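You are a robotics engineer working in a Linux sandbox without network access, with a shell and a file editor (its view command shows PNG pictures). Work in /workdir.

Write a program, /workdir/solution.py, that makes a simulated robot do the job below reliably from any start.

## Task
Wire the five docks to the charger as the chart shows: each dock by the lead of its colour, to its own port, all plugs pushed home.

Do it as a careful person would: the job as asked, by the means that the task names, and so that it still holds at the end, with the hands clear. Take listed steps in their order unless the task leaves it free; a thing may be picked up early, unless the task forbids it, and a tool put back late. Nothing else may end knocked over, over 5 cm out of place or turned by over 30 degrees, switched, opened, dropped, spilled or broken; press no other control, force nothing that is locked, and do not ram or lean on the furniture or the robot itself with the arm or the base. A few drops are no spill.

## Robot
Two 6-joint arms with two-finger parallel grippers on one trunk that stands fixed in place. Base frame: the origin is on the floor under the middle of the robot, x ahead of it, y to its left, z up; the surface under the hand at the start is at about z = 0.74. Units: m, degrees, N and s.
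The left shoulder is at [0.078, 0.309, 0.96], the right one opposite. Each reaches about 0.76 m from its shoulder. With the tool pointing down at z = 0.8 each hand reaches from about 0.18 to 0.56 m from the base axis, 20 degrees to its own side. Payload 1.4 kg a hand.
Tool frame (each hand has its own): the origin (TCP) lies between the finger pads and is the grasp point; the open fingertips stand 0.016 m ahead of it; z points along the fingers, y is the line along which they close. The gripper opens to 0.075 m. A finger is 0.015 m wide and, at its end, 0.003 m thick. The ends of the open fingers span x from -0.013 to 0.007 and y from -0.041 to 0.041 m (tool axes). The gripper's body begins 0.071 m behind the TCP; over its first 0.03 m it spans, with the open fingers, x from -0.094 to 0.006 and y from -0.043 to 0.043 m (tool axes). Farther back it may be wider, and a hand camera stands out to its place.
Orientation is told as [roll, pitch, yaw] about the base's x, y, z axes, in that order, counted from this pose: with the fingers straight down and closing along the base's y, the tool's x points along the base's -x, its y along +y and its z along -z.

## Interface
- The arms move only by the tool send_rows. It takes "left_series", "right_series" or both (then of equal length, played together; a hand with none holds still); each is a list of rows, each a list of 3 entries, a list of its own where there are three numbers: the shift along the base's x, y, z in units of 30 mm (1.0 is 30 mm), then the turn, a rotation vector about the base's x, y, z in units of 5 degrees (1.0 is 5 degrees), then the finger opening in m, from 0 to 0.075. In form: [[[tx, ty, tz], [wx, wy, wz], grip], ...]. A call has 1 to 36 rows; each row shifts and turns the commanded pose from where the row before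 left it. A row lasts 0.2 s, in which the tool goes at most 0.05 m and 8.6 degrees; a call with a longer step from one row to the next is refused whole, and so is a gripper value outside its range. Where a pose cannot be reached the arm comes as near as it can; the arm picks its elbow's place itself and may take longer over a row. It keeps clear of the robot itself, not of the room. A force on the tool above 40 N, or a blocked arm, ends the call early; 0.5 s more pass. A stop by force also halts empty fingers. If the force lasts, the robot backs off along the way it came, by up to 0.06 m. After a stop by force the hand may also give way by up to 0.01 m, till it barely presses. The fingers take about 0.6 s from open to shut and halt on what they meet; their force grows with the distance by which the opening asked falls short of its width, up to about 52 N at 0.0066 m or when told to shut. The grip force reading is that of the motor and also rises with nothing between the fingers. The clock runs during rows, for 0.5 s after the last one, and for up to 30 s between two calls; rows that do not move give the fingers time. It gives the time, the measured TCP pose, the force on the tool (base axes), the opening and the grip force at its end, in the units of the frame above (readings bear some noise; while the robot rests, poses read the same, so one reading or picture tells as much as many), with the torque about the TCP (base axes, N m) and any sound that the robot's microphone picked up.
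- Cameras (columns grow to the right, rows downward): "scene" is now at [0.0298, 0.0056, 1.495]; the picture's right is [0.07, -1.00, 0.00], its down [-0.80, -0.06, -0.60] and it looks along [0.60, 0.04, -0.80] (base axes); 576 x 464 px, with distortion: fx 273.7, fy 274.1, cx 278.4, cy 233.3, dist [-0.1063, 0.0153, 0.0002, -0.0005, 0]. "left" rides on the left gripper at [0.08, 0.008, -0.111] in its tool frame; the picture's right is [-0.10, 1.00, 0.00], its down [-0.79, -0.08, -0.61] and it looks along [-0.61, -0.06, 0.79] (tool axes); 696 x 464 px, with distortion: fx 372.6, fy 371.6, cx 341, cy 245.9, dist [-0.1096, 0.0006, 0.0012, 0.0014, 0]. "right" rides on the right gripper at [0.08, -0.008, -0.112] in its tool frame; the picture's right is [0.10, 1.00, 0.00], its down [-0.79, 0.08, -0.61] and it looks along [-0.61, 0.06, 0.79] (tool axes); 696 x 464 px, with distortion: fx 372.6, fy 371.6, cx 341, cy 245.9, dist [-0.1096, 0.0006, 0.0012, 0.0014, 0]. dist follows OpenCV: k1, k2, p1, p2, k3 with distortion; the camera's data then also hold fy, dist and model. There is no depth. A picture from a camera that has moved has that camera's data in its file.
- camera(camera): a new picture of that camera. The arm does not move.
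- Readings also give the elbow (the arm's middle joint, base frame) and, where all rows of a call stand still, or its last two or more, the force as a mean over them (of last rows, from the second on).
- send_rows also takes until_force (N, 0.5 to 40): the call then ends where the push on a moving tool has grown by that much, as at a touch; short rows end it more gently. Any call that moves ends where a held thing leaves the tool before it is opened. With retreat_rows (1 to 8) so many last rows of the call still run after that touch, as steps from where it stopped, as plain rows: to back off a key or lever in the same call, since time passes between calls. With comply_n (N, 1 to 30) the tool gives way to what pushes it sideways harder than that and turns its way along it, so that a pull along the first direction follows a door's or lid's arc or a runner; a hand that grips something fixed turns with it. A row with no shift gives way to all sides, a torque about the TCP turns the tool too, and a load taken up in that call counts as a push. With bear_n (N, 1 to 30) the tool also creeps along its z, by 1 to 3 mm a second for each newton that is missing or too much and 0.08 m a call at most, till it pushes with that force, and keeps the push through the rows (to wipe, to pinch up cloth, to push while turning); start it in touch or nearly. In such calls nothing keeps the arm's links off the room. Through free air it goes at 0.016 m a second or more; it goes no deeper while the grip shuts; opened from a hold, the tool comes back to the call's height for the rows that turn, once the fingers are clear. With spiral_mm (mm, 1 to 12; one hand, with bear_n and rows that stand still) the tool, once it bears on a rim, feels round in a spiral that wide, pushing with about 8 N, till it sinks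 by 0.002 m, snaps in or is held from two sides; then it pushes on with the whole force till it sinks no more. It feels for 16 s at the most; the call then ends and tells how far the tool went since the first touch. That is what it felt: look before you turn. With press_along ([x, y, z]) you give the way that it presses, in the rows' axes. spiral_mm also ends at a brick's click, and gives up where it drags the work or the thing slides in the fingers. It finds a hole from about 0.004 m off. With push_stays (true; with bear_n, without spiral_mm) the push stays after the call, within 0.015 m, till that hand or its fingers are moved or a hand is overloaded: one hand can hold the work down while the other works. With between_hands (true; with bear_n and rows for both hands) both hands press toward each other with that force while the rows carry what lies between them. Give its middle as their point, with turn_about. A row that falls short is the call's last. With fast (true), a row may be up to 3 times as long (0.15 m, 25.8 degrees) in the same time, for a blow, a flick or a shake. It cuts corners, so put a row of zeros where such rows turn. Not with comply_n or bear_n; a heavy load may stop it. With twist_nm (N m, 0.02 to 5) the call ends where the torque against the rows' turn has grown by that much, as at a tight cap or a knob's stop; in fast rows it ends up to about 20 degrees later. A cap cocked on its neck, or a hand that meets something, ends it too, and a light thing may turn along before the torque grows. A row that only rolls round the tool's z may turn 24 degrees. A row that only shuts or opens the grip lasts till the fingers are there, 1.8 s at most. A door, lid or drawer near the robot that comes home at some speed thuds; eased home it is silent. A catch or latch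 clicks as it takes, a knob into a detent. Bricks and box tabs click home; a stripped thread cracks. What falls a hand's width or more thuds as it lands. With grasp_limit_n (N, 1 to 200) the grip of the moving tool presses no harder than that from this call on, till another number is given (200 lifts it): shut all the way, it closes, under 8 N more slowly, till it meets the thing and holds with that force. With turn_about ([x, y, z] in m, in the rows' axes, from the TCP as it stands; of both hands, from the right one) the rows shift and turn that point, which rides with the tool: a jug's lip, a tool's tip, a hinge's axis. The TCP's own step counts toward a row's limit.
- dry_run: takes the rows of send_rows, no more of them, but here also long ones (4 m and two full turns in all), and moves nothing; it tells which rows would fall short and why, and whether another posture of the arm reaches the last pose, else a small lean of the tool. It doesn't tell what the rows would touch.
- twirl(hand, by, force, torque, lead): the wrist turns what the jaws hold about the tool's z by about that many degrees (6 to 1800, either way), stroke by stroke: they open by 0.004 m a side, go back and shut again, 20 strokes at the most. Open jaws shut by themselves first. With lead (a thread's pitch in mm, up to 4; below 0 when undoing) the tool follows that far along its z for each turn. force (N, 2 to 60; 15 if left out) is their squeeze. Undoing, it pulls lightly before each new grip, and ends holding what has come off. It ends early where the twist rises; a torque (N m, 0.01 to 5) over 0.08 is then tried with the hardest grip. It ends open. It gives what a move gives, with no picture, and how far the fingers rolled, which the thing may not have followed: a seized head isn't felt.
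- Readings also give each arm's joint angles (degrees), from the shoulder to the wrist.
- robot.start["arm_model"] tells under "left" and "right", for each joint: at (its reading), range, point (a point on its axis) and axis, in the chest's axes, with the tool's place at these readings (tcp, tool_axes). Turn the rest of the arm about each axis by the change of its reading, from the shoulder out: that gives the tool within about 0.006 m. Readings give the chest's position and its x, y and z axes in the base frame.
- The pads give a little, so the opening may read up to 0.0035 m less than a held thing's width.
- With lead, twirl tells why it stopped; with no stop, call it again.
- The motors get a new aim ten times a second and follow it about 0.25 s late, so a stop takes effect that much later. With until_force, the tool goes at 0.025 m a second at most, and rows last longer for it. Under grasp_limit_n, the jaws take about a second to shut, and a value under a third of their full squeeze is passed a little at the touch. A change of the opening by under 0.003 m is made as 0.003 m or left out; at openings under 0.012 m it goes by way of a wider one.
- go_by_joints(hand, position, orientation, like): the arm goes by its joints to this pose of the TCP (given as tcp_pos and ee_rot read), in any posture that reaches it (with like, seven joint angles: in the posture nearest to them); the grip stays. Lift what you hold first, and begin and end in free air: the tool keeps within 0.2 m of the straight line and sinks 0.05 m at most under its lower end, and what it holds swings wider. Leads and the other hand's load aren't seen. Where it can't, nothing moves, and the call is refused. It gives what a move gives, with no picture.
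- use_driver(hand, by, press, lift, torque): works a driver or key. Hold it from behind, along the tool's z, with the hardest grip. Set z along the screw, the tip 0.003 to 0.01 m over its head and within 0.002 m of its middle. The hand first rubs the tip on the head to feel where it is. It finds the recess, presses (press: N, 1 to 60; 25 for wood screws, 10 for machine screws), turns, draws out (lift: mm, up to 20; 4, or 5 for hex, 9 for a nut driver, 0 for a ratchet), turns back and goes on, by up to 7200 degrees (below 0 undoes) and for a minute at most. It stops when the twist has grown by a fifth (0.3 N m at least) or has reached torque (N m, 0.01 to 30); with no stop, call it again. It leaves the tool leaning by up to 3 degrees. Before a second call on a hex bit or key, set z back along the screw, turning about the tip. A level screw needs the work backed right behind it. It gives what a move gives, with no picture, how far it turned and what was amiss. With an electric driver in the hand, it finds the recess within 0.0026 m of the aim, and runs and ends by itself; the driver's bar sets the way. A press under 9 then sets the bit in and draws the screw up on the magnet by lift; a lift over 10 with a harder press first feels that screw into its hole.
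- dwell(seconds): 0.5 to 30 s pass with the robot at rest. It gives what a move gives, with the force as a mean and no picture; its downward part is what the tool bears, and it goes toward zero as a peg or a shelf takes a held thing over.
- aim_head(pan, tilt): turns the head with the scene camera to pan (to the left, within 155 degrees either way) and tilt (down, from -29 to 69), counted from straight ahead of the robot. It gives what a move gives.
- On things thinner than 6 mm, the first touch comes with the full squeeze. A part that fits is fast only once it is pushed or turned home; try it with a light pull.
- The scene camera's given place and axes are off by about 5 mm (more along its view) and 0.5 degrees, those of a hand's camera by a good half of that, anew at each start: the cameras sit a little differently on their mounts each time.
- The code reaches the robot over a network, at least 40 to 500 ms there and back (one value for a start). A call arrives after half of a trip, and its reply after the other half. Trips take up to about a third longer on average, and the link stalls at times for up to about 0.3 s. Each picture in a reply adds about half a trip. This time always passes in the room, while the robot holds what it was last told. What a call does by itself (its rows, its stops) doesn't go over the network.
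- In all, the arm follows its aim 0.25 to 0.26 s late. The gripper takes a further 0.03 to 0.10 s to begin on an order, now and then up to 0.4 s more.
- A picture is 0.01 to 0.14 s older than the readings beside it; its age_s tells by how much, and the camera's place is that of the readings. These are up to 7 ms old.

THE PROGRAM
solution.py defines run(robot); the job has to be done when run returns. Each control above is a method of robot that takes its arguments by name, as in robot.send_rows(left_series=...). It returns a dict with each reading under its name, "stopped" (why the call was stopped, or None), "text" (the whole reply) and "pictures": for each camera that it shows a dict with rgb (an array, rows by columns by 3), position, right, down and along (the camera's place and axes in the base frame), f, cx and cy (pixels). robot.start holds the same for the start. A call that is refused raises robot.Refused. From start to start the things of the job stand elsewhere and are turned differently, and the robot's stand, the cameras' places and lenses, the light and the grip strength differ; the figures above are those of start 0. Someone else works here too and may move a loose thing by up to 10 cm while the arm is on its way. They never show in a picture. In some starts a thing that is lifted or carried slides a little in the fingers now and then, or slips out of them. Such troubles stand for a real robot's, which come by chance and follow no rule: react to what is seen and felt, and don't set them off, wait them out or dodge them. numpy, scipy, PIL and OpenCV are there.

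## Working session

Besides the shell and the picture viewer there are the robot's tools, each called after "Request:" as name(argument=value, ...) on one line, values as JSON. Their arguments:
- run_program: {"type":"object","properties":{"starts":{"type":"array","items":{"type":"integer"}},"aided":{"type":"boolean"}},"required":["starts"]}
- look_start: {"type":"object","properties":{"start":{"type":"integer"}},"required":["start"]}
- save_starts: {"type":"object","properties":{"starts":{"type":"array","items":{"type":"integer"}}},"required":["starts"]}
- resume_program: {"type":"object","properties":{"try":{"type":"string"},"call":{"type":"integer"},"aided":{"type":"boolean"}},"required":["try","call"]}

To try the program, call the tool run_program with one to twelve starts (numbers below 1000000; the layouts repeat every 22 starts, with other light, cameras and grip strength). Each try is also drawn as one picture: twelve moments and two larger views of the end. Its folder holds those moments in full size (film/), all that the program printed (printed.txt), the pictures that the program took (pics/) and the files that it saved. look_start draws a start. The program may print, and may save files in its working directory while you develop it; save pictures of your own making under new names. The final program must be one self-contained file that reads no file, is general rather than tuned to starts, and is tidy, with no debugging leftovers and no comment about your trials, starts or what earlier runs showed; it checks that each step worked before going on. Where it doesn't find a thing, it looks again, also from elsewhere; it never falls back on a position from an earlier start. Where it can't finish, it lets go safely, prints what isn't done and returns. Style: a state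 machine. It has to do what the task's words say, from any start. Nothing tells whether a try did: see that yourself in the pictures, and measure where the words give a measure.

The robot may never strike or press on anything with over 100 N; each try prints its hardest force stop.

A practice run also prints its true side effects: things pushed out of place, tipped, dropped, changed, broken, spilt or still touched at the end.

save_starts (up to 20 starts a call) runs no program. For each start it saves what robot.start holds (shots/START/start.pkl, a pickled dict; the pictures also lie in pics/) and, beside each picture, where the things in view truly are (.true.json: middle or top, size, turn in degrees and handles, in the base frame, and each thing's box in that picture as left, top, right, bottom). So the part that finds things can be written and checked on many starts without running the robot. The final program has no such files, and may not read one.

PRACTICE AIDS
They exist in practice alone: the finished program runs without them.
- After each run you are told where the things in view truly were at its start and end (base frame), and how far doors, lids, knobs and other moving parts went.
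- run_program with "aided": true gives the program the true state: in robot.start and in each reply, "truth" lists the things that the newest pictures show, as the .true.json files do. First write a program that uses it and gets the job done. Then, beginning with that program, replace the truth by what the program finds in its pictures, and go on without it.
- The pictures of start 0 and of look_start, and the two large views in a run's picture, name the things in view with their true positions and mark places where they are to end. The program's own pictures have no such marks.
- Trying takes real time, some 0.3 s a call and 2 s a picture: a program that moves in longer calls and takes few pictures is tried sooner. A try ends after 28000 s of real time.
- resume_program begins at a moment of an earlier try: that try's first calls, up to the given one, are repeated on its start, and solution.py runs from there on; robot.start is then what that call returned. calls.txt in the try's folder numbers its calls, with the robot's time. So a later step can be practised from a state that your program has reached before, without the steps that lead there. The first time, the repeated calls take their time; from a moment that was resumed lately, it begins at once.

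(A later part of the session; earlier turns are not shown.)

Request:
run_program(starts=[427,527,555,557,561,566,569,554,559,571,551,552], aided=true)

```text
start 427: the program ran to its end; ended at 1502 s after 650 calls; force stops 0; side effects: none; picture: runs/075_start427/film.png
truly, at the start (base frame, m): blue lead middle [0.33, 0.121, 0.742]; blue flat plug middle [0.291, 0.364, 0.745], turned 8.0 degrees; blue small plug middle [0.369, -0.121, 0.745], turned -171.0 degrees; green lead middle [0.251, 0.069, 0.743]; green flat plug middle [0.246, 0.314, 0.745], turned -1.0 degrees; green small plug middle [0.218, -0.166, 0.745], turned 157.0 degrees; pink lead middle [0.383, -0.025, 0.742]; pink flat plug middle [0.379, 0.221, 0.745], turned 1.0 degrees; pink small plug middle [0.386, -0.271, 0.745], turned -179.0 degrees; yellow lead middle [0.243, -0.028, 0.742]; yellow flat plug middle [0.222, 0.215, 0.745], turned 4.0 degrees; yellow small plug middle [0.261, -0.272, 0.745], turned -180.0 degrees; red lead middle [0.319, -0.027, 0.743]; red flat plug middle [0.329, 0.219, 0.746], turned -4.0 degrees; red small plug middle [0.319, -0.272, 0.745], turned -179.0 degrees; cordless face brush middle [0.513, -0.2, 0.865], turned -90.0 degrees
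truly, at the end (base frame, m): blue lead middle [0.35, 0.255, 0.757]; blue flat plug middle [0.451, 0.082, 0.774], turned -91.0 degrees; blue small plug middle [0.371, 0.429, 0.774], turned -88.0 degrees; green lead middle [0.35, 0.246, 0.762]; green flat plug middle [0.451, 0.117, 0.774], turned -90.0 degrees; green small plug middle [0.37, 0.34, 0.774], turned -90.0 degrees; pink lead middle [0.33, -0.085, 0.754]; pink flat plug middle [0.451, 0.009, 0.774], turned -90.0 degrees; pink small plug middle [0.451, -0.2, 0.774], turned -90.0 degrees; yellow lead middle [0.35, -0.144, 0.754]; yellow flat plug middle [0.451, 0.045, 0.773], turned -90.0 degrees; yellow small plug middle [0.371, -0.34, 0.774], turned -91.0 degrees; red lead middle [0.35, -0.222, 0.758]; red flat plug middle [0.451, -0.027, 0.774], turned -89.0 degrees; red small plug middle [0.37, -0.429, 0.774], turned -92.0 degrees; cordless toothbrush middle [0.433, 0.43, 0.883], turned -90.0 degrees
chart: the blue lead joins dock 1 and port 2, from the left
chart: the green lead joins dock 2 and port 1, from the left
chart: the pink lead joins dock 3 and port 4, from the left
chart: the red lead joins dock 5 and port 5, from the left
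chart: the yellow lead joins dock 4 and port 3, from the left
the red lead's dock plug is home
the pink lead's dock plug is home
the pink lead's charger plug is home
the yellow lead's dock plug is home
the red lead's charger plug is home
the yellow lead's charger plug is home
grasp: something is in the fingers' way at the blue lead's dock plug
the blue lead's dock plug is home
align: the blue lead's charger plug does not come to its socket
the blue lead's charger plug is not home
align: the blue lead's charger plug sits askew in the hand
the blue lead's charger plug is not home
align: the blue lead's charger plug sits askew in the hand
the blue lead's charger plug is not home
the blue lead's charger plug is home
the green lead's dock plug is home
the green lead's charger plug is home
all five docks are wired

start 527: the program ran to its end; ended at 2620 s after 1232 calls; force stops 0; side effects: none; picture: runs/075_start527/film.png
truly, at the start (base frame, m): blue lead middle [0.322, 0.057, 0.742]; blue flat plug middle [0.285, 0.299, 0.745], turned 7.0 degrees; blue small plug middle [0.353, -0.186, 0.745], turned -176.0 degrees; green lead middle [0.229, -0.109, 0.742]; green flat plug middle [0.224, 0.137, 0.745], turned 1.0 degrees; green small plug middle [0.234, -0.353, 0.745], turned -179.0 degrees; pink lead middle [0.367, -0.062, 0.742]; pink flat plug middle [0.381, 0.184, 0.745], turned -3.0 degrees; pink small plug middle [0.355, -0.308, 0.745], turned 176.0 degrees; yellow lead middle [0.307, 0.013, 0.743]; yellow flat plug middle [0.333, 0.255, 0.745], turned -5.0 degrees; yellow small plug middle [0.279, -0.229, 0.745], turned 174.0 degrees; red lead middle [0.3, -0.09, 0.744]; red flat plug middle [0.302, 0.15, 0.748], turned -6.0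 degrees; red small plug middle [0.293, -0.329, 0.745], turned 174.0 degrees; cordless flosser middle [0.433, 0.29, 0.881], turned -90.0 degrees
truly, at the end (base frame, m): blue lead middle [0.315, 0.557, 0.735]; blue small plug middle [0.371, 0.38, 0.774], turned -91.0 degrees; green lead middle [0.297, 0.181, 0.76]; green flat plug middle [0.451, 0.068, 0.774], turned -91.0 degrees; green small plug middle [0.369, 0.29, 0.773], turned -89.0 degrees; pink lead middle [0.337, -0.12, 0.753]; pink flat plug middle [0.451, -0.041, 0.774], turned -90.0 degrees; pink small plug middle [0.451, -0.25, 0.774], turned -90.0 degrees; yellow lead middle [0.348, -0.189, 0.756]; yellow flat plug middle [0.451, -0.005, 0.774], turned -90.0 degrees; yellow small plug middle [0.37, -0.389, 0.774], turned -92.0 degrees; red lead middle [0.349, -0.273, 0.758]; red flat plug middle [0.451, -0.077, 0.774], turned -89.0 degrees; red small plug middle [0.37, -0.479, 0.774], turned -91.0 degrees; cordless nail buffer middle [0.433, -0.48, 0.861], turned -90.0 degrees; cordless toothbrush middle [0.433, 0.38, 0.883], turned -90.0 degrees
chart: the blue lead joins dock 1 and port 2, from the left
chart: the green lead joins dock 2 and port 1, from the left
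chart: the pink lead joins dock 3 and port 4, from the left
chart: the red lead joins dock 5 and port 5, from the left
chart: the yellow lead joins dock 4 and port 3, from the left
the red lead's dock plug is home
the yellow lead's dock plug is home
the pink lead's dock plug is home
the red lead's charger plug is home
the yellow lead's charger plug is home
the pink lead's charger plug is home
the blue lead's dock plug is home
tug: the fingers closed to 0.0 m on the cord of the blue lead's charger plug
tug: the fingers closed to 0.0 m on the cord of the blue lead's charger plug
the green lead's dock plug is home
tug: something is in the fingers' way at the green lead's charger plug
tug: something is in the fingers' way at the green lead's charger plug
the green lead's charger plug is home
tug: the fingers closed to 0.0 m on the cord of the blue lead's charger plug
tug: the fingers closed to 0.0 m on the cord of the blue lead's charger plug
tug: the fingers closed to 0.0 m on the cord of the blue lead's charger plug
tug: the fingers closed to 0.0 m on the cord of the blue lead's charger plug
tug: the fingers closed to 0.0 m on the cord of the blue lead's charger plug
tug: the fingers closed to 0.0 m on the cord of the blue lead's charger plug
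not done: the blue lead's charger plug

start 555: the program ran to its end; ended at 889 s after 363 calls; force stops 0; side effects: none; picture: runs/075_start555/film.png
truly, at the start (base frame, m): blue lead middle [0.515, -0.065, 0.743]; blue flat plug middle [0.563, 0.176, 0.745], turned -3.0 degrees; blue small plug middle [0.45, -0.302, 0.745], turned 170.0 degrees; green lead middle [0.35, -0.114, 0.742]; green flat plug middle [0.358, 0.132, 0.745], turned -2.0 degrees; green small plug middle [0.341, -0.359, 0.745], turned 178.0 degrees; pink lead middle [0.504, -0.042, 0.742]; pink flat plug middle [0.515, 0.197, 0.745], turned -5.0 degrees; pink small plug middle [0.491, -0.282, 0.745], turned 169.0 degrees; yellow lead middle [0.407, 0.081, 0.743]; yellow flat plug middle [0.426, 0.322, 0.745], turned -5.0 degrees; yellow small plug middle [0.393, -0.16, 0.745], turned -180.0 degrees; red lead middle [0.417, -0.061, 0.743]; red flat plug middle [0.433, 0.178, 0.745], turned -3.0 degrees; red small plug middle [0.405, -0.302, 0.745], turned 176.0 degrees; cordless toothbrush middle [0.533, 0.38, 0.883], turned -90.0 degrees
truly, at the end (base frame, m): blue lead middle [0.425, 0.192, 0.755]; blue flat plug middle [0.551, 0.031, 0.774], turned -90.0 degrees; blue small plug middle [0.471, 0.38, 0.774], turned -89.0 degrees; green lead middle [0.396, 0.156, 0.759]; green flat plug middle [0.551, 0.067, 0.774], turned -90.0 degrees; green small plug middle [0.47, 0.29, 0.774], turned -90.0 degrees; pink lead middle [0.43, -0.134, 0.753]; pink flat plug middle [0.551, -0.041, 0.774], turned -90.0 degrees; pink small plug middle [0.551, -0.25, 0.774], turned -90.0 degrees; yellow lead middle [0.44, -0.191, 0.757]; yellow flat plug middle [0.551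, -0.005, 0.774], turned -90.0 degrees; yellow small plug middle [0.471, -0.39, 0.774], turned -91.0 degrees; red lead middle [0.452, -0.275, 0.761]; red flat plug middle [0.551, -0.077, 0.774], turned -89.0 degrees; red small plug middle [0.47, -0.48, 0.774], turned -91.0 degrees; cordless nail buffer middle [0.533, -0.48, 0.861], turned -90.0 degrees
chart: the blue lead joins dock 1 and port 2, from the left
chart: the green lead joins dock 2 and port 1, from the left
chart: the pink lead joins dock 3 and port 4, from the left
chart: the red lead joins dock 5 and port 5, from the left
chart: the yellow lead joins dock 4 and port 3, from the left
the red lead's dock plug is home
the yellow lead's dock plug is home
the pink lead's dock plug is home
the red lead's charger plug is home
the yellow lead's charger plug is home
the pink lead's charger plug is home
the blue lead's dock plug is home
the blue lead's charger plug is home
the green lead's dock plug is home
the green lead's charger plug is home
all five docks are wired

start 557: the program ran to its end; ended at 1248 s after 501 calls; force stops 0; side effects: none; picture: runs/075_start557/film.png
truly, at the start (base frame, m): blue lead middle [0.403, 0.07, 0.742]; blue flat plug middle [0.403, 0.316, 0.745], turned 0.0 degrees; blue small plug middle [0.403, -0.176, 0.745], turned -180.0 degrees; green lead middle [0.309, -0.032, 0.742]; green flat plug middle [0.308, 0.213, 0.745], turned 1.0 degrees; green small plug middle [0.315, -0.277, 0.745], turned -179.0 degrees; pink lead middle [0.467, 0.037, 0.742]; pink flat plug middle [0.446, 0.282, 0.745], turned 5.0 degrees; pink small plug middle [0.487, -0.209, 0.745], turned -175.0 degrees; yellow lead middle [0.38, 0.178, 0.744]; yellow flat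 plug middle [0.375, 0.421, 0.745], turned 4.0 degrees; yellow small plug middle [0.329, -0.055, 0.745], turned 155.0 degrees; red lead middle [0.332, 0.057, 0.748]; red flat plug middle [0.361, 0.298, 0.748], turned 56.0 degrees; red small plug middle [0.347, -0.187, 0.746], turned -128.0 degrees; cordless foot file middle [0.483, -0.29, 0.86], turned -90.0 degrees
truly, at the end (base frame, m): blue lead middle [0.375, 0.292, 0.755]; blue flat plug middle [0.501, 0.131, 0.774], turned -90.0 degrees; blue small plug middle [0.42, 0.48, 0.774], turned -89.0 degrees; green lead middle [0.346, 0.254, 0.759]; green flat plug middle [0.501, 0.167, 0.773], turned -90.0 degrees; green small plug middle [0.42, 0.39, 0.774], turned -88.0 degrees; pink lead middle [0.38, -0.035, 0.753]; pink flat plug middle [0.501, 0.059, 0.773], turned -90.0 degrees; pink small plug middle [0.501, -0.15, 0.773], turned -90.0 degrees; yellow lead middle [0.389, -0.093, 0.756]; yellow flat plug middle [0.5, 0.094, 0.774], turned -87.0 degrees; yellow small plug middle [0.421, -0.29, 0.774], turned -90.0 degrees; red lead middle [0.402, -0.175, 0.768]; red flat plug middle [0.501, 0.023, 0.773], turned 91.0 degrees; red small plug middle [0.42, -0.379, 0.774], turned 88.0 degrees; cordless toothbrush middle [0.483, 0.48, 0.883], turned -90.0 degrees
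chart: the blue lead joins dock 1 and port 2, from the left
chart: the green lead joins dock 2 and port 1, from the left
chart: the pink lead joins dock 3 and port 4, from the left
chart: the red lead joins dock 5 and port 5, from the left
chart: the yellow lead joins dock 4 and port 3, from the left
grasp: the fingers closed to 0.0101 m on the red lead's dock plug
the red lead's dock plug is home
grasp: something is in the fingers' way at the yellow lead's dock plug
the yellow lead's dock plug is home
the pink lead's dock plug is home
the red lead's charger plug is home
grasp: something is in the fingers' way at the yellow lead's charger plug
the yellow lead's charger plug is home
the pink lead's charger plug is home
the blue lead's dock plug is home
the blue lead's charger plug is home
the green lead's dock plug is home
the green lead's charger plug is home
all five docks are wired

start 561: the program ran to its end; ended at 898 s after 382 calls; force stops 1, the hardest at 40 N; side effects: none; picture: runs/075_start561/film.png
truly, at the start (base frame, m): blue lead middle [0.428, 0.074, 0.742]; blue flat plug middle [0.415, 0.32, 0.745], turned 3.0 degrees; blue small plug middle [0.441, -0.172, 0.745], turned -177.0 degrees; green lead middle [0.346, -0.101, 0.742]; green flat plug middle [0.347, 0.145, 0.745], turned -1.0 degrees; green small plug middle [0.345, -0.345, 0.745], turned 180.0 degrees; pink lead middle [0.477, -0.041, 0.744]; pink flat plug middle [0.505, 0.199, 0.745], turned -7.0 degrees; pink small plug middle [0.471, -0.285, 0.746], turned 180.0 degrees; yellow lead middle [0.368, 0.008, 0.742]; yellow flat plug middle [0.355, 0.254, 0.745], turned 3.0 degrees; yellow small plug middle [0.381, -0.238, 0.745], turned -177.0 degrees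; red lead middle [0.467, -0.172, 0.742]; red flat plug middle [0.525, 0.064, 0.745], turned -10.0 degrees; red small plug middle [0.407, -0.407, 0.745], turned 165.0 degrees; cordless face brush middle [0.613, -0.25, 0.865], turned -90.0 degrees
truly, at the end (base frame, m): blue lead middle [0.433, 0.191, 0.755]; blue flat plug middle [0.551, 0.031, 0.774], turned -90.0 degrees; blue small plug middle [0.471, 0.38, 0.774], turned -89.0 degrees; green lead middle [0.396, 0.159, 0.757]; green flat plug middle [0.551, 0.067, 0.773], turned -90.0 degrees; green small plug middle [0.469, 0.29, 0.773], turned -90.0 degrees; pink lead middle [0.431, -0.135, 0.753]; pink flat plug middle [0.551, -0.041, 0.774], turned -90.0 degrees; pink small plug middle [0.551, -0.25, 0.774], turned -90.0 degrees; yellow lead middle [0.44, -0.19, 0.76]; yellow flat plug middle [0.551, -0.005, 0.774], turned -90.0 degrees; yellow small plug middle [0.471, -0.39, 0.774], turned -91.0 degrees; red lead middle [0.454, -0.274, 0.759]; red flat plug middle [0.551, -0.077, 0.774], turned -90.0 degrees; red small plug middle [0.47, -0.479, 0.774], turned -92.0 degrees; cordless nail buffer middle [0.533, -0.48, 0.861], turned -90.0 degrees
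chart: the blue lead joins dock 1 and port 2, from the left
chart: the green lead joins dock 2 and port 1, from the left
chart: the pink lead joins dock 3 and port 4, from the left
chart: the red lead joins dock 5 and port 5, from the left
chart: the yellow lead joins dock 4 and port 3, from the left
the red lead's dock plug is home
the pink lead's dock plug is home
the pink lead's charger plug is home
the red lead's charger plug is home
the yellow lead's dock plug is home
the yellow lead's charger plug is home
the blue lead's dock plug is home
the blue lead's charger plug is home
the green lead's dock plug is home
the green lead's charger plug is home
all five docks are wired

start 566: the program ran to its end; ended at 1179 s after 530 calls; force stops 0; side effects: none; picture: runs/075_start566/film.png
truly, at the start (base frame, m): blue lead middle [0.451, 0.16, 0.743]; blue flat plug middle [0.427, 0.402, 0.745], turned -1.0 degrees; blue small plug middle [0.441, -0.077, 0.746], turned 165.0 degrees; green lead middle [0.373, 0.013, 0.742]; green flat plug middle [0.34, 0.256, 0.745], turned 8.0 degrees; green small plug middle [0.405, -0.23, 0.745], turned -172.0 degrees; pink lead middle [0.504, 0.087, 0.742]; pink flat plug middle [0.496, 0.333, 0.745], turned 2.0 degrees; pink small plug middle [0.511, -0.159, 0.745], turned -178.0 degrees; yellow lead middle [0.418, 0.093, 0.742]; yellow flat plug middle [0.369, 0.333, 0.745], turned 11.0 degrees; yellow small plug middle [0.466, -0.147, 0.745], turned -171.0 degrees; red lead middle [0.42, 0.078, 0.745]; red flat plug middle [0.435, 0.321, 0.748], turned -8.0 degrees; red small plug middle [0.419, -0.165, 0.745], turned 178.0 degrees; cordless nail buffer middle [0.533, -0.33, 0.861], turned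 -90.0 degrees
truly, at the end (base frame, m): blue lead middle [0.424, 0.344, 0.754]; blue flat plug middle [0.551, 0.181, 0.774], turned -90.0 degrees; blue small plug middle [0.471, 0.53, 0.774], turned -89.0 degrees; green lead middle [0.394, 0.324, 0.754]; green flat plug middle [0.551, 0.217, 0.774], turned -90.0 degrees; green small plug middle [0.47, 0.44, 0.773], turned -90.0 degrees; pink lead middle [0.43, 0.013, 0.754]; pink flat plug middle [0.551, 0.109, 0.774], turned -90.0 degrees; pink small plug middle [0.551, -0.1, 0.774], turned -90.0 degrees; yellow lead middle [0.449, -0.038, 0.757]; yellow flat plug middle [0.551, 0.145, 0.774], turned -90.0 degrees; yellow small plug middle [0.471, -0.24, 0.774], turned -91.0 degrees; red lead middle [0.448, -0.123, 0.761]; red flat plug middle [0.551, 0.073, 0.774], turned -89.0 degrees; red small plug middle [0.47, -0.33, 0.774], turned -92.0 degrees; cordless toothbrush middle [0.533, 0.53, 0.883], turned -90.0 degrees
chart: the blue lead joins dock 1 and port 2, from the left
chart: the green lead joins dock 2 and port 1, from the left
chart: the pink lead joins dock 3 and port 4, from the left
chart: the red lead joins dock 5 and port 5, from the left
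chart: the yellow lead joins dock 4 and port 3, from the left
the red lead's dock plug is home
the yellow lead's dock plug is home
the pink lead's dock plug is home
the red lead's charger plug is home
the yellow lead's charger plug is home
the pink lead's charger plug is home
the blue lead's dock plug is home
the blue lead's charger plug is home
the green lead's dock plug is home
align: the green lead's charger plug does not come to its socket
the green lead's charger plug is not home
the green lead's charger plug is home
all five docks are wired

start 569: the program ran to its end; ended at 928 s after 393 calls; force stops 1, the hardest at 40 N; side effects: none; picture: runs/075_start569/film.png
truly, at the start (base frame, m): blue lead middle [0.427, 0.0, 0.744]; blue flat plug middle [0.435, 0.243, 0.745], turned -10.0 degrees; blue small plug middle [0.444, -0.245, 0.745], turned -175.0 degrees; green lead middle [0.335, -0.087, 0.742]; green flat plug middle [0.335, 0.159, 0.745], turned 0.0 degrees; green small plug middle [0.335, -0.332, 0.745], turned -180.0 degrees; pink lead middle [0.53, -0.046, 0.742]; pink flat plug middle [0.54, 0.2, 0.745], turned -3.0 degrees; pink small plug middle [0.519, -0.291, 0.745], turned 177.0 degrees; yellow lead middle [0.404, 0.081, 0.742]; yellow flat plug middle [0.416, 0.326, 0.745], turned -3.0 degrees; yellow small plug middle [0.393, -0.165, 0.745], turned 177.0 degrees; red lead middle [0.447, -0.068, 0.745]; red flat plug middle [0.415, 0.174, 0.748], turned 5.0 degrees; red small plug middle [0.467, -0.307, 0.745], turned 175.0 degrees; cordless flosser middle [0.533, 0.29, 0.881], turned -90.0 degrees
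truly, at the end (base frame, m): blue lead middle [0.424, 0.194, 0.755]; blue flat plug middle [0.551, 0.031, 0.774], turned -91.0 degrees; blue small plug middle [0.471, 0.38, 0.774], turned -90.0 degrees; green lead middle [0.396, 0.156, 0.758]; green flat plug middle [0.551, 0.067, 0.773], turned -90.0 degrees; green small plug middle [0.47, 0.29, 0.774], turned -90.0 degrees; pink lead middle [0.43, -0.135, 0.752]; pink flat plug middle [0.551, -0.041, 0.774], turned -90.0 degrees; pink small plug middle [0.551, -0.25, 0.774], turned -90.0 degrees; yellow lead middle [0.44, -0.19, 0.759]; yellow flat plug middle [0.551, -0.005, 0.774], turned -90.0 degrees; yellow small plug middle [0.471, -0.39, 0.773], turned -91.0 degrees; red lead middle [0.454, -0.274, 0.758]; red flat plug middle [0.551, -0.077, 0.774], turned -90.0 degrees; red small plug middle [0.47, -0.48, 0.774], turned -91.0 degrees; cordless nail buffer middle [0.533, -0.48, 0.861], turned -90.0 degrees
chart: the blue lead joins dock 1 and port 2, from the left
chart: the green lead joins dock 2 and port 1, from the left
chart: the pink lead joins dock 3 and port 4, from the left
chart: the red lead joins dock 5 and port 5, from the left
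chart: the yellow lead joins dock 4 and port 3, from the left
the red lead's dock plug is home
the yellow lead's dock plug is home
the pink lead's dock plug is home
the red lead's charger plug is home
grasp: something is in the fingers' way at the pink lead's charger plug
the pink lead's charger plug is home
the yellow lead's charger plug is home
the blue lead's dock plug is home
the blue lead's charger plug is home
the green lead's dock plug is home
the green lead's charger plug is home
all five docks are wired

start 554: the program ran to its end; ended at 944 s after 438 calls; force stops 0; side effects: none; picture: runs/075_start554/film.png
truly, at the start (base frame, m): blue lead middle [0.358, -0.039, 0.742]; blue flat plug middle [0.354, 0.207, 0.745], turned 1.0 degrees; blue small plug middle [0.361, -0.285, 0.745], turned -179.0 degrees; green lead middle [0.263, -0.189, 0.742]; green flat plug middle [0.237, 0.055, 0.745], turned 7.0 degrees; green small plug middle [0.287, -0.433, 0.745], turned -176.0 degrees; pink lead middle [0.43, -0.059, 0.742]; pink flat plug middle [0.456, 0.186, 0.745], turned -6.0 degrees; pink small plug middle [0.404, -0.303, 0.745], turned 174.0 degrees; yellow lead middle [0.3, -0.113, 0.745]; yellow flat plug middle [0.286, 0.13, 0.745], turned 16.0 degrees; yellow small plug middle [0.268, -0.355, 0.745], turned 176.0 degrees; red lead middle [0.284, -0.009, 0.742]; red flat plug middle [0.235, 0.229, 0.745], turned 10.0 degrees; red small plug middle [0.328, -0.246, 0.745], turned -170.0 degrees; cordless face brush middle [0.513, -0.25, 0.865], turned -90.0 degrees
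truly, at the end (base frame, m): blue lead middle [0.324, 0.192, 0.755]; blue flat plug middle [0.451, 0.031, 0.774], turned -90.0 degrees; blue small plug middle [0.371, 0.38, 0.774], turned -89.0 degrees; green lead middle [0.295, 0.159, 0.758]; green flat plug middle [0.451, 0.067, 0.774], turned -90.0 degrees; green small plug middle [0.37, 0.29, 0.773], turned -90.0 degrees; pink lead middle [0.33, -0.135, 0.754]; pink flat plug middle [0.451, -0.041, 0.774], turned -90.0 degrees; pink small plug middle [0.451, -0.25, 0.774], turned -90.0 degrees; yellow lead middle [0.349, -0.191, 0.756]; yellow flat plug middle [0.451, -0.005, 0.774], turned -90.0 degrees; yellow small plug middle [0.371, -0.39, 0.774], turned -91.0 degrees; red lead middle [0.347, -0.273, 0.763]; red flat plug middle [0.451, -0.077, 0.773], turned -89.0 degrees; red small plug middle [0.37, -0.479, 0.774], turned -92.0 degrees; cordless nail buffer middle [0.433, -0.48, 0.861], turned -90.0 degrees
chart: the blue lead joins dock 1 and port 2, from the left
chart: the green lead joins dock 2 and port 1, from the left
chart: the pink lead joins dock 3 and port 4, from the left
chart: the red lead joins dock 5 and port 5, from the left
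chart: the yellow lead joins dock 4 and port 3, from the left
the yellow lead's dock plug is home
the red lead's dock plug is home
the pink lead's dock plug is home
the yellow lead's charger plug is home
the red lead's charger plug is home
the pink lead's charger plug is home
the blue lead's dock plug is home
the blue lead's charger plug is home
the green lead's dock plug is home
the green lead's charger plug is home
all five docks are wired

start 559: the program ran to its end; ended at 923 s after 418 calls; force stops 1, the hardest at 40 N; side effects: none; picture: runs/075_start559/film.png
truly, at the start (base frame, m): blue lead middle [0.33, 0.121, 0.742]; blue flat plug middle [0.291, 0.364, 0.745], turned 8.0 degrees; blue small plug middle [0.369, -0.122, 0.745], turned -171.0 degrees; green lead middle [0.251, 0.069, 0.743]; green flat plug middle [0.246, 0.313, 0.745], turned -1.0 degrees; green small plug middle [0.218, -0.167, 0.745], turned 157.0 degrees; pink lead middle [0.383, -0.025, 0.742]; pink flat plug middle [0.379, 0.221, 0.745], turned 1.0 degrees; pink small plug middle [0.386, -0.271, 0.745], turned -179.0 degrees; yellow lead middle [0.243, -0.028, 0.742]; yellow flat plug middle [0.222, 0.215, 0.745], turned 4.0 degrees; yellow small plug middle [0.261, -0.272, 0.745], turned 180.0 degrees; red lead middle [0.319, -0.027, 0.743]; red flat plug middle [0.33, 0.219, 0.746], turned -4.0 degrees; red small plug middle [0.319, -0.272, 0.745], turned -179.0 degrees; cordless flosser middle [0.433, 0.34, 0.881], turned -90.0 degrees
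truly, at the end (base frame, m): blue lead middle [0.327, 0.251, 0.759]; blue flat plug middle [0.451, 0.081, 0.774], turned 89.0 degrees; blue small plug middle [0.371, 0.43, 0.774], turned -89.0 degrees; green lead middle [0.295, 0.211, 0.759]; green flat plug middle [0.451, 0.117, 0.773], turned -90.0 degrees; green small plug middle [0.37, 0.34, 0.774], turned -90.0 degrees; pink lead middle [0.33, -0.087, 0.754]; pink flat plug middle [0.451, 0.009, 0.774], turned -90.0 degrees; pink small plug middle [0.451, -0.2, 0.774], turned -90.0 degrees; yellow lead middle [0.341, -0.14, 0.754]; yellow flat plug middle [0.451, 0.045, 0.774], turned -90.0 degrees; yellow small plug middle [0.371, -0.339, 0.774], turned -92.0 degrees; red lead middle [0.351, -0.224, 0.762]; red flat plug middle [0.451, -0.027, 0.774], turned -90.0 degrees; red small plug middle [0.37, -0.43, 0.774], turned -91.0 degrees; cordless toothbrush middle [0.433, 0.43, 0.883], turned -90.0 degrees
chart: the blue lead joins dock 1 and port 2, from the left
chart: the green lead joins dock 2 and port 1, from the left
chart: the pink lead joins dock 3 and port 4, from the left
chart: the red lead joins dock 5 and port 5, from the left
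chart: the yellow lead joins dock 4 and port 3, from the left
the red lead's dock plug is home
the yellow lead's dock plug is home
the pink lead's dock plug is home
the red lead's charger plug is home
the pink lead's charger plug is home
the yellow lead's charger plug is home
the blue lead's dock plug is home
the blue lead's charger plug is home
the green lead's dock plug is home
the green lead's charger plug is home
all five docks are wired

start 571: the program ran to its end; ended at 1695 s after 643 calls; force stops 0; side effects: none; picture: runs/075_start571/film.png
truly, at the start (base frame, m): blue lead middle [0.322, 0.057, 0.742]; blue flat plug middle [0.286, 0.299, 0.745], turned 7.0 degrees; blue small plug middle [0.353, -0.186, 0.745], turned -176.0 degrees; green lead middle [0.229, -0.109, 0.742]; green flat plug middle [0.224, 0.137, 0.745], turned 1.0 degrees; green small plug middle [0.234, -0.354, 0.745], turned -179.0 degrees; pink lead middle [0.367, -0.062, 0.742]; pink flat plug middle [0.381, 0.183, 0.745], turned -3.0 degrees; pink small plug middle [0.355, -0.308, 0.745], turned 176.0 degrees; yellow lead middle [0.307, 0.012, 0.743]; yellow flat plug middle [0.333, 0.255, 0.745], turned -5.0 degrees; yellow small plug middle [0.279, -0.229, 0.745], turned 174.0 degrees; red lead middle [0.3, -0.09, 0.744]; red flat plug middle [0.302, 0.149, 0.748], turned -6.0 degrees; red small plug middle [0.293, -0.329, 0.745], turned 174.0 degrees; cordless face brush middle [0.513, -0.25, 0.865], turned -90.0 degrees
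truly, at the end (base frame, m): blue lead middle [0.328, 0.204, 0.754]; blue flat plug middle [0.451, 0.032, 0.774], turned 88.0 degrees; blue small plug middle [0.371, 0.38, 0.774], turned -89.0 degrees; green lead middle [0.338, 0.223, 0.763]; green flat plug middle [0.451, 0.067, 0.774], turned -90.0 degrees; green small plug middle [0.37, 0.29, 0.774], turned -90.0 degrees; pink lead middle [0.335, -0.122, 0.753]; pink flat plug middle [0.451, -0.041, 0.774], turned -91.0 degrees; pink small plug middle [0.451, -0.25, 0.774], turned -90.0 degrees; yellow lead middle [0.348, -0.192, 0.757]; yellow flat plug middle [0.451, -0.005, 0.774], turned -89.0 degrees; yellow small plug middle [0.37, -0.39, 0.774], turned -91.0 degrees; red lead middle [0.349, -0.273, 0.761]; red flat plug middle [0.451, -0.077, 0.774], turned -89.0 degrees; red small plug middle [0.37, -0.48, 0.774], turned -91.0 degrees; cordless nail buffer middle [0.433, -0.48, 0.861], turned -90.0 degrees
chart: the blue lead joins dock 1 and port 2, from the left
chart: the green lead joins dock 2 and port 1, from the left
chart: the pink lead joins dock 3 and port 4, from the left
chart: the red lead joins dock 5 and port 5, from the left
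chart: the yellow lead joins dock 4 and port 3, from the left
the red lead's dock plug is home
the yellow lead's dock plug is home
the pink lead's dock plug is home
the red lead's charger plug is home
the yellow lead's charger plug is home
the pink lead's charger plug is home
grasp: something is in the fingers' way at the blue lead's dock plug
grasp: the fingers closed to 0.0159 m on the blue lead's dock plug
the blue lead's dock plug is home
the blue lead's charger plug is home
the green lead's dock plug is home
grasp: the fingers closed to 0.01 m on the green lead's charger plug
grasp: the fingers closed to 0.0104 m on the green lead's charger plug
grasp: the fingers closed to 0.0104 m on the green lead's charger plug
grasp: something is in the fingers' way at the green lead's charger plug
tug: the fingers closed to 0.0 m on the cord of the green lead's charger plug
grasp: the fingers closed to 0.0189 m on the green lead's charger plug
the green lead's charger plug is home
all five docks are wired

start 551: the program ran to its end; ended at 834 s after 369 calls; force stops 0; side effects: none; picture: runs/075_start551/film.png
truly, at the start (base frame, m): blue lead middle [0.378, -0.005, 0.742]; blue flat plug middle [0.368, 0.24, 0.745], turned 2.0 degrees; blue small plug middle [0.388, -0.251, 0.745], turned -178.0 degrees; green lead middle [0.285, -0.116, 0.742]; green flat plug middle [0.306, 0.128, 0.745], turned -3.0 degrees; green small plug middle [0.27, -0.36, 0.745], turned 175.0 degrees; pink lead middle [0.44, -0.035, 0.742]; pink flat plug middle [0.448, 0.211, 0.745], turned -2.0 degrees; pink small plug middle [0.433, -0.281, 0.745], turned 178.0 degrees; yellow lead middle [0.292, -0.004, 0.743]; yellow flat plug middle [0.274, 0.235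, 0.745], turned -3.0 degrees; yellow small plug middle [0.313, -0.243, 0.745], turned 180.0 degrees; red lead middle [0.349, -0.084, 0.742]; red flat plug middle [0.349, 0.162, 0.745], turned 0.0 degrees; red small plug middle [0.349, -0.329, 0.745], turned -180.0 degrees; cordless flosser middle [0.483, 0.29, 0.881], turned -90.0 degrees
truly, at the end (base frame, m): blue lead middle [0.379, 0.203, 0.755]; blue flat plug middle [0.5, 0.031, 0.773], turned 89.0 degrees; blue small plug middle [0.421, 0.38, 0.774], turned -89.0 degrees; green lead middle [0.345, 0.16, 0.757]; green flat plug middle [0.501, 0.067, 0.773], turned -90.0 degrees; green small plug middle [0.42, 0.29, 0.774], turned -90.0 degrees; pink lead middle [0.38, -0.136, 0.753]; pink flat plug middle [0.501, -0.041, 0.774], turned -90.0 degrees; pink small plug middle [0.501, -0.25, 0.774], turned -90.0 degrees; yellow lead middle [0.391, -0.191, 0.757]; yellow flat plug middle [0.501, -0.005, 0.774], turned -90.0 degrees; yellow small plug middle [0.421, -0.39, 0.774], turned -91.0 degrees; red lead middle [0.402, -0.275, 0.762]; red flat plug middle [0.501, -0.077, 0.774], turned -89.0 degrees; red small plug middle [0.42, -0.48, 0.774], turned -91.0 degrees; cordless nail buffer middle [0.483, -0.48, 0.861], turned -90.0 degrees
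chart: the blue lead joins dock 1 and port 2, from the left
chart: the green lead joins dock 2 and port 1, from the left
chart: the pink lead joins dock 3 and port 4, from the left
chart: the red lead joins dock 5 and port 5, from the left
chart: the yellow lead joins dock 4 and port 3, from the left
the red lead's dock plug is home
the pink lead's dock plug is home
the red lead's charger plug is home
the yellow lead's dock plug is home
the yellow lead's charger plug is home
the pink lead's charger plug is home
the blue lead's dock plug is home
the blue lead's charger plug is home
the green lead's dock plug is home
the green lead's charger plug is home
all five docks are wired

start 552: the program ran to its end; ended at 963 s after 433 calls; force stops 0; side effects: none; picture: runs/075_start552/film.png
truly, at the start (base frame, m): blue lead middle [0.498, 0.06, 0.742]; blue flat plug middle [0.543, 0.302, 0.745], turned -5.0 degrees; blue small plug middle [0.452, -0.184, 0.745], turned 171.0 degrees; green lead middle [0.326, 0.146, 0.742]; green flat plug middle [0.32, 0.392, 0.745], turned 1.0 degrees; green small plug middle [0.332, -0.099, 0.745], turned -179.0 degrees; pink lead middle [0.502, 0.096, 0.743]; pink flat plug middle [0.474, 0.335, 0.745], turned 5.0 degrees; pink small plug middle [0.516, -0.142, 0.745], turned 174.0 degrees; yellow lead middle [0.365, 0.18, 0.742]; yellow flat plug middle [0.359, 0.426, 0.745], turned 1.0 degrees; yellow small plug middle [0.371, -0.066, 0.745], turned -179.0 degrees; red lead middle [0.41, 0.11, 0.742]; red flat plug middle [0.409, 0.355, 0.745], turned 0.0 degrees; red small plug middle [0.41, -0.135, 0.745], turned -180.0 degrees; cordless flosser middle [0.533, 0.44, 0.881], turned -90.0 degrees
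truly, at the end (base frame, m): blue lead middle [0.428, 0.352, 0.755]; blue flat plug middle [0.551, 0.181, 0.773], turned 90.0 degrees; blue small plug middle [0.471, 0.53, 0.774], turned -89.0 degrees; green lead middle [0.396, 0.309, 0.757]; green flat plug middle [0.551, 0.217, 0.773], turned -90.0 degrees; green small plug middle [0.47, 0.44, 0.773], turned -90.0 degrees; pink lead middle [0.43, 0.015, 0.753]; pink flat plug middle [0.551, 0.109, 0.774], turned -90.0 degrees; pink small plug middle [0.551, -0.1, 0.774], turned -90.0 degrees; yellow lead middle [0.441, -0.041, 0.756]; yellow flat plug middle [0.551, 0.145, 0.774], turned -90.0 degrees; yellow small plug middle [0.471, -0.24, 0.774], turned -91.0 degrees; red lead middle [0.451, -0.124, 0.761]; red flat plug middle [0.551, 0.073, 0.774], turned -89.0 degrees; red small plug middle [0.47, -0.329, 0.774], turned -92.0 degrees; cordless toothbrush middle [0.533, 0.53, 0.883], turned -90.0 degrees
chart: the blue lead joins dock 1 and port 2, from the left
chart: the green lead joins dock 2 and port 1, from the left
chart: the pink lead joins dock 3 and port 4, from the left
chart: the red lead joins dock 5 and port 5, from the left
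chart: the yellow lead joins dock 4 and port 3, from the left
the red lead's dock plug is home
grasp: a pose is out of reach
the pink lead's dock plug is home
the red lead's charger plug is home
the yellow lead's dock plug is home
the yellow lead's charger plug is home
the pink lead's charger plug is home
the blue lead's dock plug is home
the blue lead's charger plug is home
the green lead's dock plug is home
the green lead's charger plug is home
all five docks are wired
```

```bash
cd /workdir && python3 dev/brief.py 075_start527 | cut -c1-220 | head -150
```

```text
 socket err 3.7 [6, 7, 7, 7, 6, 6, 8, 8, 8, 6] chart True [1.06 0.96 0.3]
Rs #63 at [0.297 -0.329] yaw -96 w 12.2 grip right 38 low 0.02 0.012 align#74 [1.3 3.2] [0.8 0.5] push *snap
Ys #87 at [0.283 -0.23] yaw -97 w 12.4 grip right -12 flip stage [0.405 -0.24] -45 low 0.01 0.012
Ys #99 at [0.407 -0.243] yaw -49 w 12.0 ttilt -9 h17 grip right 43 NOSEDOWN -7 low 0.06 0.012 align#111 [-1.5 3.8] [0.1 -0.3] push *snap
Ps #124 at [0.359 -0.307] yaw -94 w 12.3 grip right 43 low 0.04 0.012 align#134 [0.7 1.4] [-0.2 -0.2] push STOP r11 r the arm was blocked STOP r10 r the arm was blocked *snap
Gf #152 at [0.229 0.137] yaw 91 w 16.2 grip left -12 flip stage [0.27 0.57] 105 tow low 0.01 0.0161
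Bf #166 tell_apart#168
Bf #171 at [0.287 0.299] yaw 99 w 12.9 FLANKED PINNED
Rf #174 at [0.319 -0.046] yaw 84 w 16.4 ttilt -3 h13 FLANKED grip right 15 stage [0.405 -0.09] 45 low 0.01 0.0161
Rf #187 at [0.403 -0.095] yaw 47 w 16.2 ttilt -4 h14 grip right 43 NOSEDOWN -4 low 0.03 0.016 align#198 [-0.9 2.6] [-2.1 -0.2] [0.2 0.4] push STOP r13 r the arm was blocked *snap
Bf #219 at [0.287 0.3] yaw 99 w 13.2 FLANKED grip left 28 stage [0.315 0.6] 45 tow tip-1 low 0.04 0.016
Yf #233 at [0.338 0.062] yaw 89 w 16.3 grip right 43 low 0.02 0.0161 align#243 [0.4 0.4] push *snap
Pf #253 at [0.385 0.183] yaw 88 w 16.1 grip right 43 low 0.01 0.016 align#263 [-0.7 2.6] [-0.7 0.6] push *snap
Bs #276 at [0.302 0.136] yaw -81 w 12.2 grip left 43 low 0.02 0.012 align#287 [0.5 -0.4] push *snap
Bf #297 notseen x2 true [0.317, 0.704, 0.606] search#301 notseen x6 true [0.317, 0.704, 0.606] tug#315 piece [0.315 0.522] left 0 to [0.3 0.45]
Bf #327 notseen x2 true [0.317, 0.704, 0.606] search#331 notseen x6 true [0.317, 0.704, 0.606] tug#345 piece [0.312 0.544] left 0 to [0.315 0.48] land [-0.8 -0.5 0.5] fixed
Bf #358 notseen x2 true [0.317, 0.704, 0.606] search#362 notseen x6 true [0.317, 0.704, 0.606] tug#376 piece [0.292 0.673] left 0 to [0.45 0.51] land [-0.6 -1.9 2.1] fixed !! SETBACK the fingers closed to 0.0 m on the co
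Bf #386 notseen x2 true [0.317, 0.704, 0.606] search#390 tug#390 piece [0.308 0.654] left 15 to [0.435 0.54] land [-0.5 -1.4 1.3] fixed
Bf #403 notseen x2 true [0.375, 0.679, 0.603] search#407 notseen x6 true [0.375, 0.679, 0.603] tug#421 piece [0.359 0.589] left 0 to [0.345 0.51]
Bf #433 notseen x2 true [0.342, 0.678, 0.595] search#437 notseen x6 true [0.342, 0.678, 0.595] tug#451 piece [0.338 0.605] left 0 to [0.375 0.51]
Bf #463 notseen x2 true [0.356, 0.682, 0.605] search#467 notseen x6 true [0.356, 0.682, 0.605] tug#481 piece [0.349 0.622] left 0 to [0.33 0.54] land [-0.6 0.3 0.7] fixed
Bf #494 notseen x2 true [0.325, 0.678, 0.594] search#498 notseen x6 true [0.325, 0.678, 0.594] tug#512 piece [0.325 0.585] left 0 to [0.33 0.51]
Bf #524 notseen x2 true [0.316, 0.678, 0.594] search#528 notseen x6 true [0.316, 0.678, 0.594] tug#542 piece [0.319 0.617] left 0 to [0.36 0.54]
Bf #554 notseen x2 true [0.338, 0.683, 0.607] search#558 notseen x6 true [0.338, 0.683, 0.607] tug#572 piece [0.331 0.562] left 0 to [0.315 0.48] land [0.2 1.6 0.5] fixed
Bf #585 notseen x2 true [0.31, 0.679, 0.594] search#589 notseen x6 true [0.31, 0.679, 0.594] tug#603 piece [0.317 0.589] left 0 to [0.33 0.51]
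Bf #615 notseen x2 true [0.31, 0.678, 0.596] search#619 notseen x6 true [0.31, 0.678, 0.596] tug#633 piece [0.315 0.61] left 0 to [0.33 0.51]
Bf #645 notseen x2 true [0.312, 0.678, 0.594] search#649 notseen x6 true [0.312, 0.678, 0.594] tug#663 piece [0.298 0.673] left 0 to [0.33 0.54] land [0 -0.2 1.7] fixed !! SETBACK the fingers closed to 0.0 m on the cord 
Bf #673 notseen x2 true [0.312, 0.678, 0.594] search#677 tug#677 piece [0.319 0.566] left 0 to [0.315 0.48]
Gs #689 at [0.264 0.264] yaw -83 w 11.8 grip left 43 low 0.04 0.012 align#700 [-3.9 6.8] [-0.6 -0.5] push *snap
Gf #713 notseen x2 true [0.253, 0.696, 0.694] search#717 notseen x6 true [0.253, 0.696, 0.694] tug#731 piece [0.272 0.492] left 0 to [0.255 0.42] land [-1.4 -1.4 1.3] fixed
Gf #744 notseen x2 true [0.254, 0.696, 0.699] search#748 notseen x6 true [0.254, 0.696, 0.699] tug#762 piece [0.273 0.632] left 0 to [0.42 0.6] !! SETBACK something is in the fingers' way at Gf recover#767
Gf #770 notseen x2 true [0.254, 0.696, 0.696] search#774 tug#774 piece [0.264 0.512] left 0 to [0.255 0.42]
Gf #786 notseen x2 true [0.255, 0.696, 0.698] search#790 notseen x6 true [0.255, 0.696, 0.698] tug#804 piece [0.272 0.655] left 15 to [0.435 0.6] !! SETBACK something is in the fingers' way at Gf recover#809
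Gf #812 notseen x2 true [0.254, 0.698, 0.694] search#816 tug#816 piece [0.275 0.471] left 0 to [0.255 0.39] land [1 0.7 1.1] fixed
Gf #829 at [0.267 0.653] yaw 109 w 16.4 ttilt -2 grip left 43 low 0.21 0.0161 align#840 [-0.1 0.2] push *snap
Bf #850 notseen x2 true [0.304, 0.678, 0.596] search#854 notseen x6 true [0.304, 0.678, 0.596] tug#868 piece [0.316 0.544] left 0 to [0.3 0.48]
Bf #880 notseen x2 true [0.296, 0.681, 0.607] search#884 notseen x6 true [0.296, 0.681, 0.607] tug#898 piece [0.308 0.568] left 0 to [0.3 0.48] land [-1.2 -2.2 0.9] fixed
Bf #911 notseen x2 true [0.289, 0.68, 0.601] search#915 notseen x6 true [0.289, 0.68, 0.601] tug#929 piece [0.298 0.623] left 0 to [0.36 0.54]
Bf #941 notseen x2 true [0.335, 0.686, 0.617] search#945 notseen x6 true [0.335, 0.686, 0.617] tug#959 piece [0.34 0.643] left 0 to [0.33 0.54] land [1.2 0.7 4] fixed !! SETBACK the fingers closed to 0.0 m on the cord of
Bf #969 notseen x2 true [0.338, 0.692, 0.609] search#973 tug#973 piece [0.33 0.508] left 0 to [0.285 0.42]
Bf #985 notseen x2 true [0.301, 0.692, 0.617] search#989 notseen x6 true [0.301, 0.692, 0.617] tug#1003 piece [0.269 0.673] left 0 to [0.33 0.51] land [0.6 0.7 2.1] fixed !! SETBACK the fingers closed to 0.0 m on the cor
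Bf #1013 notseen x2 true [0.301, 0.692, 0.617] search#1017 tug#1017 piece [0.268 0.672] left 0 to [0.33 0.51] !! SETBACK the fingers closed to 0.0 m on the cord of Bf recover#1022
Bf #1026 notseen x2 true [0.301, 0.692, 0.617] search#1030 notseen x6 true [0.301, 0.692, 0.617] tug#1044 piece [0.311 0.646] left 0 to [0.33 0.54]
Bf #1056 notseen x2 true [0.323, 0.692, 0.612] search#1060 notseen x6 true [0.323, 0.692, 0.612] tug#1074 piece [0.319 0.674] left 0 to [0.285 0.57] land [-1.3 2.2 1.2] fixed !! SETBACK the fingers closed to 0.0 m on the
Bf #1084 notseen x2 true [0.326, 0.694, 0.605] search#1088 tug#1088 piece [0.318 0.677] left 0 to [0.33 0.54] land [0.3 1.8 0.8] fixed !! SETBACK the fingers closed to 0.0 m on the cord of Bf recover#1094
Bf #1098 notseen x2 true [0.324, 0.692, 0.603] search#1102 notseen x6 true [0.324, 0.692, 0.603] tug#1116 piece [0.328 0.626] left 0 to [0.33 0.54]
Bf #1128 notseen x2 true [0.321, 0.691, 0.606] search#1132 notseen x6 true [0.321, 0.691, 0.606] tug#1146 piece [0.324 0.525] left 0 to [0.285 0.45]
Bf #1158 notseen x2 true [0.298, 0.694, 0.624] search#1162 notseen x6 true [0.298, 0.694, 0.624] tug#1176 piece [0.309 0.589] left 0 to [0.33 0.51]
Bf #1188 notseen x2 true [0.318, 0.69, 0.605] search#1192 notseen x6 true [0.318, 0.69, 0.605] tug#1206 piece [0.294 0.675] left 0 to [0.33 0.54] !! SETBACK the fingers closed to 0.0 m on the cord of Bf recover#1211 insp
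```

```bash
cd /workdir && cat tmp/hv.py; grep -n -- "-- choose" runs/075_start527/say.txt | head -14; sed -n '/^class Tabletop/,$p' src/p5_plug.py
```

```text
# hv.py COLS RUN:n,n  head views nearest to these calls, cropped
exec(open('/workdir/dev/data.py').read())
import os; TOP,BOT=map(int,os.environ.get("ROWS","195,365").split(",")); ims=[];lab=[]
for arg in sys.argv[2:]:
  run,ns=arg.split(':')
  H=[r for r in pickle.load(open(f'/workdir/runs/{run}/log.pkl','rb'))['log'] if r['what']=='head']
  if '-' in ns:
    a,b=map(int,ns.split('-')); rs=[r for r in H if a<=r['n']<=b]
  else: rs=[min(H,key=lambda r:abs(r['n']-int(n))) for n in ns.split(',')]
  for r in rs:
    im=cv2.imdecode(r['view']['rgb'],1)[...,::-1]
    ims.append(cv2.resize(im[TOP:BOT,0:576],None,fx=1.5,fy=1.5,interpolation=cv2.INTER_CUBIC)); lab.append('%s %d'%(run[4:],r['n']))
sheet(ims,int(sys.argv[1]),'/workdir/tmp/a.png',lab)
6:-- choose #62 t=116 
24:-- choose #85 t=168 Rs
51:-- choose #122 t=257 Ys
73:-- choose #150 t=318 Ps
82:-- choose #164 t=356 Gf
119:-- choose #217 t=471 Rf
128:-- choose #231 t=508 Bf
144:-- choose #251 t=556 Yf
162:-- choose #274 t=612 Pf
178:-- choose #295 t=663 Bs
192:-- choose #325 t=724 Bf
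206:-- choose #356 t=788 Bf
222:-- choose #384 t=845 Bf
230:-- choose #401 t=881 Bf
class Tabletop:
    """The head's view of the table: its extent, where the leads run and their loose plugs."""

    def __init__(self, view, eye, hiding):
        free = np.ones(view.rgb.shape[:2], np.uint8)
        for low, high in hiding:
            corners = view.project((low + high) / 2 + SIGNS * (high - low) / 2)
            cv2.fillConvexPoly(free, cv2.convexHull(corners.round().astype(np.int32)), 0)
        points = MAP + EZ * LYING
        top, free = view.sample(view.rgb, points, cv2.INTER_CUBIC), view.sample(free, points, cv2.INTER_NEAREST)
        hue, lit = tint(blur(top, 1.5)) - eye.white - eye.ground, top.sum(-1) > 120
        surely, surface = (largest_hull(plain & lit) for plain in (length(hue) < 0.08, bare(hue)))
        surface[:int(np.median(surely.argmax(0)[surely.any(0)]))] = 0
        self.inland = cv2.distanceTransform(np.pad(surface, 1), cv2.DIST_L2, 3)[1:-1, 1:-1] * CELL
        self.shares = ((eye.shares(top) - 0.15) / 0.85).clip(0, 1) * (surface * free)[..., None]
        self.plugs = [self.find_plugs(share) for share in np.moveaxis(self.shares, -1, 0)]

    def cord(self, lead):
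        """Points of the table where a lead shows."""
        parts = blobs(self.shares[..., lead] > 0.2, 25)
        return np.vstack([np.empty((0, 3))] + [MAP[part[:, 1], part[:, 0]] + EZ * LYING for part in parts])

    def free_end(self, lead, last_place, other_end):
        """Where a plug that does not show is: past the table's edge, covered in its place or at its cord's end."""
        cord = self.cord(lead)
        brink = cord[self.margin(cord) < BRINK]
        if not len(cord) or (not len(brink) and last_place is not None and length(cord - last_place).min() < 0.04):
            return None
        points = brink if len(brink) else cord
        return points[length(points - other_end).argmax()]

    @staticmethod
    def at(image, points):
        cells = ((points - MAP[0, 0])[..., :2] / CELL).round().astype(int).clip(0, np.array(MAP.shape[:2]) - 1)
        return image[tuple(np.moveaxis(cells, -1, 0))]

    def margin(self, points):
        """How far points are from the table's edge."""
        return self.at(self.inland, points)

    def hazard(self, points, headings, lead):
        """For points and headings of a lead, a cost for being near another lead or the table's edge."""
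        others = np.delete(self.shares, lead, -1).max(-1) < 0.3
        clear = cv2.distanceTransform(others.astype(np.uint8), cv2.DIST_L2, 3) * CELL
        middles, rears, tails = (points[..., None, :] - back * turn(2, headings)[..., 0] for back in (0, 0.015, 0.08))
        return (5 * (0.035 - self.at(clear, middles)).clip(0) + 5 * (0.025 - self.at(clear, rears)).clip(0)
                + 20 * (0.055 - self.margin(middles)).clip(0) + 20 * (0.03 - self.margin(tails)).clip(0))

    @staticmethod
    def find_plugs(share):
        found = []
        for at in peaks(blur(share, 2.2), 0.6, 14, 3):
            centre = MAP[tuple(at)]
            for _ in range(3):
                weight = share * (length(MAP - centre) < 0.017)
                centre = np.average(MAP.reshape(-1, 3), 0, weight.ravel())
            near = length(MAP - centre) < 0.05
            offsets, weight = MAP[near] - centre, share[near]
            yaws = np.arange(0, 360, 5) * DEG
            x, y, _ = np.moveaxis(offsets @ turn(2, yaws), -1, 0)
            body = (abs(x) < BODY / 2 + 0.002) & (abs(y) < 0.008)
            tail = (x < -BODY / 2) & (x > -0.035) & (abs(y) < 0.005)
            best = ((body + tail * 1.0 - (x > BODY / 2 + 0.003)) @ weight).argmax()
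            width = weight @ ((abs(x[best]) < 0.01) & (abs(y[best]) < 0.016)) * CELL ** 2 / 0.02
            found.append(Plug(centre + EZ * LYING, yaws[best], width))
        return found
```

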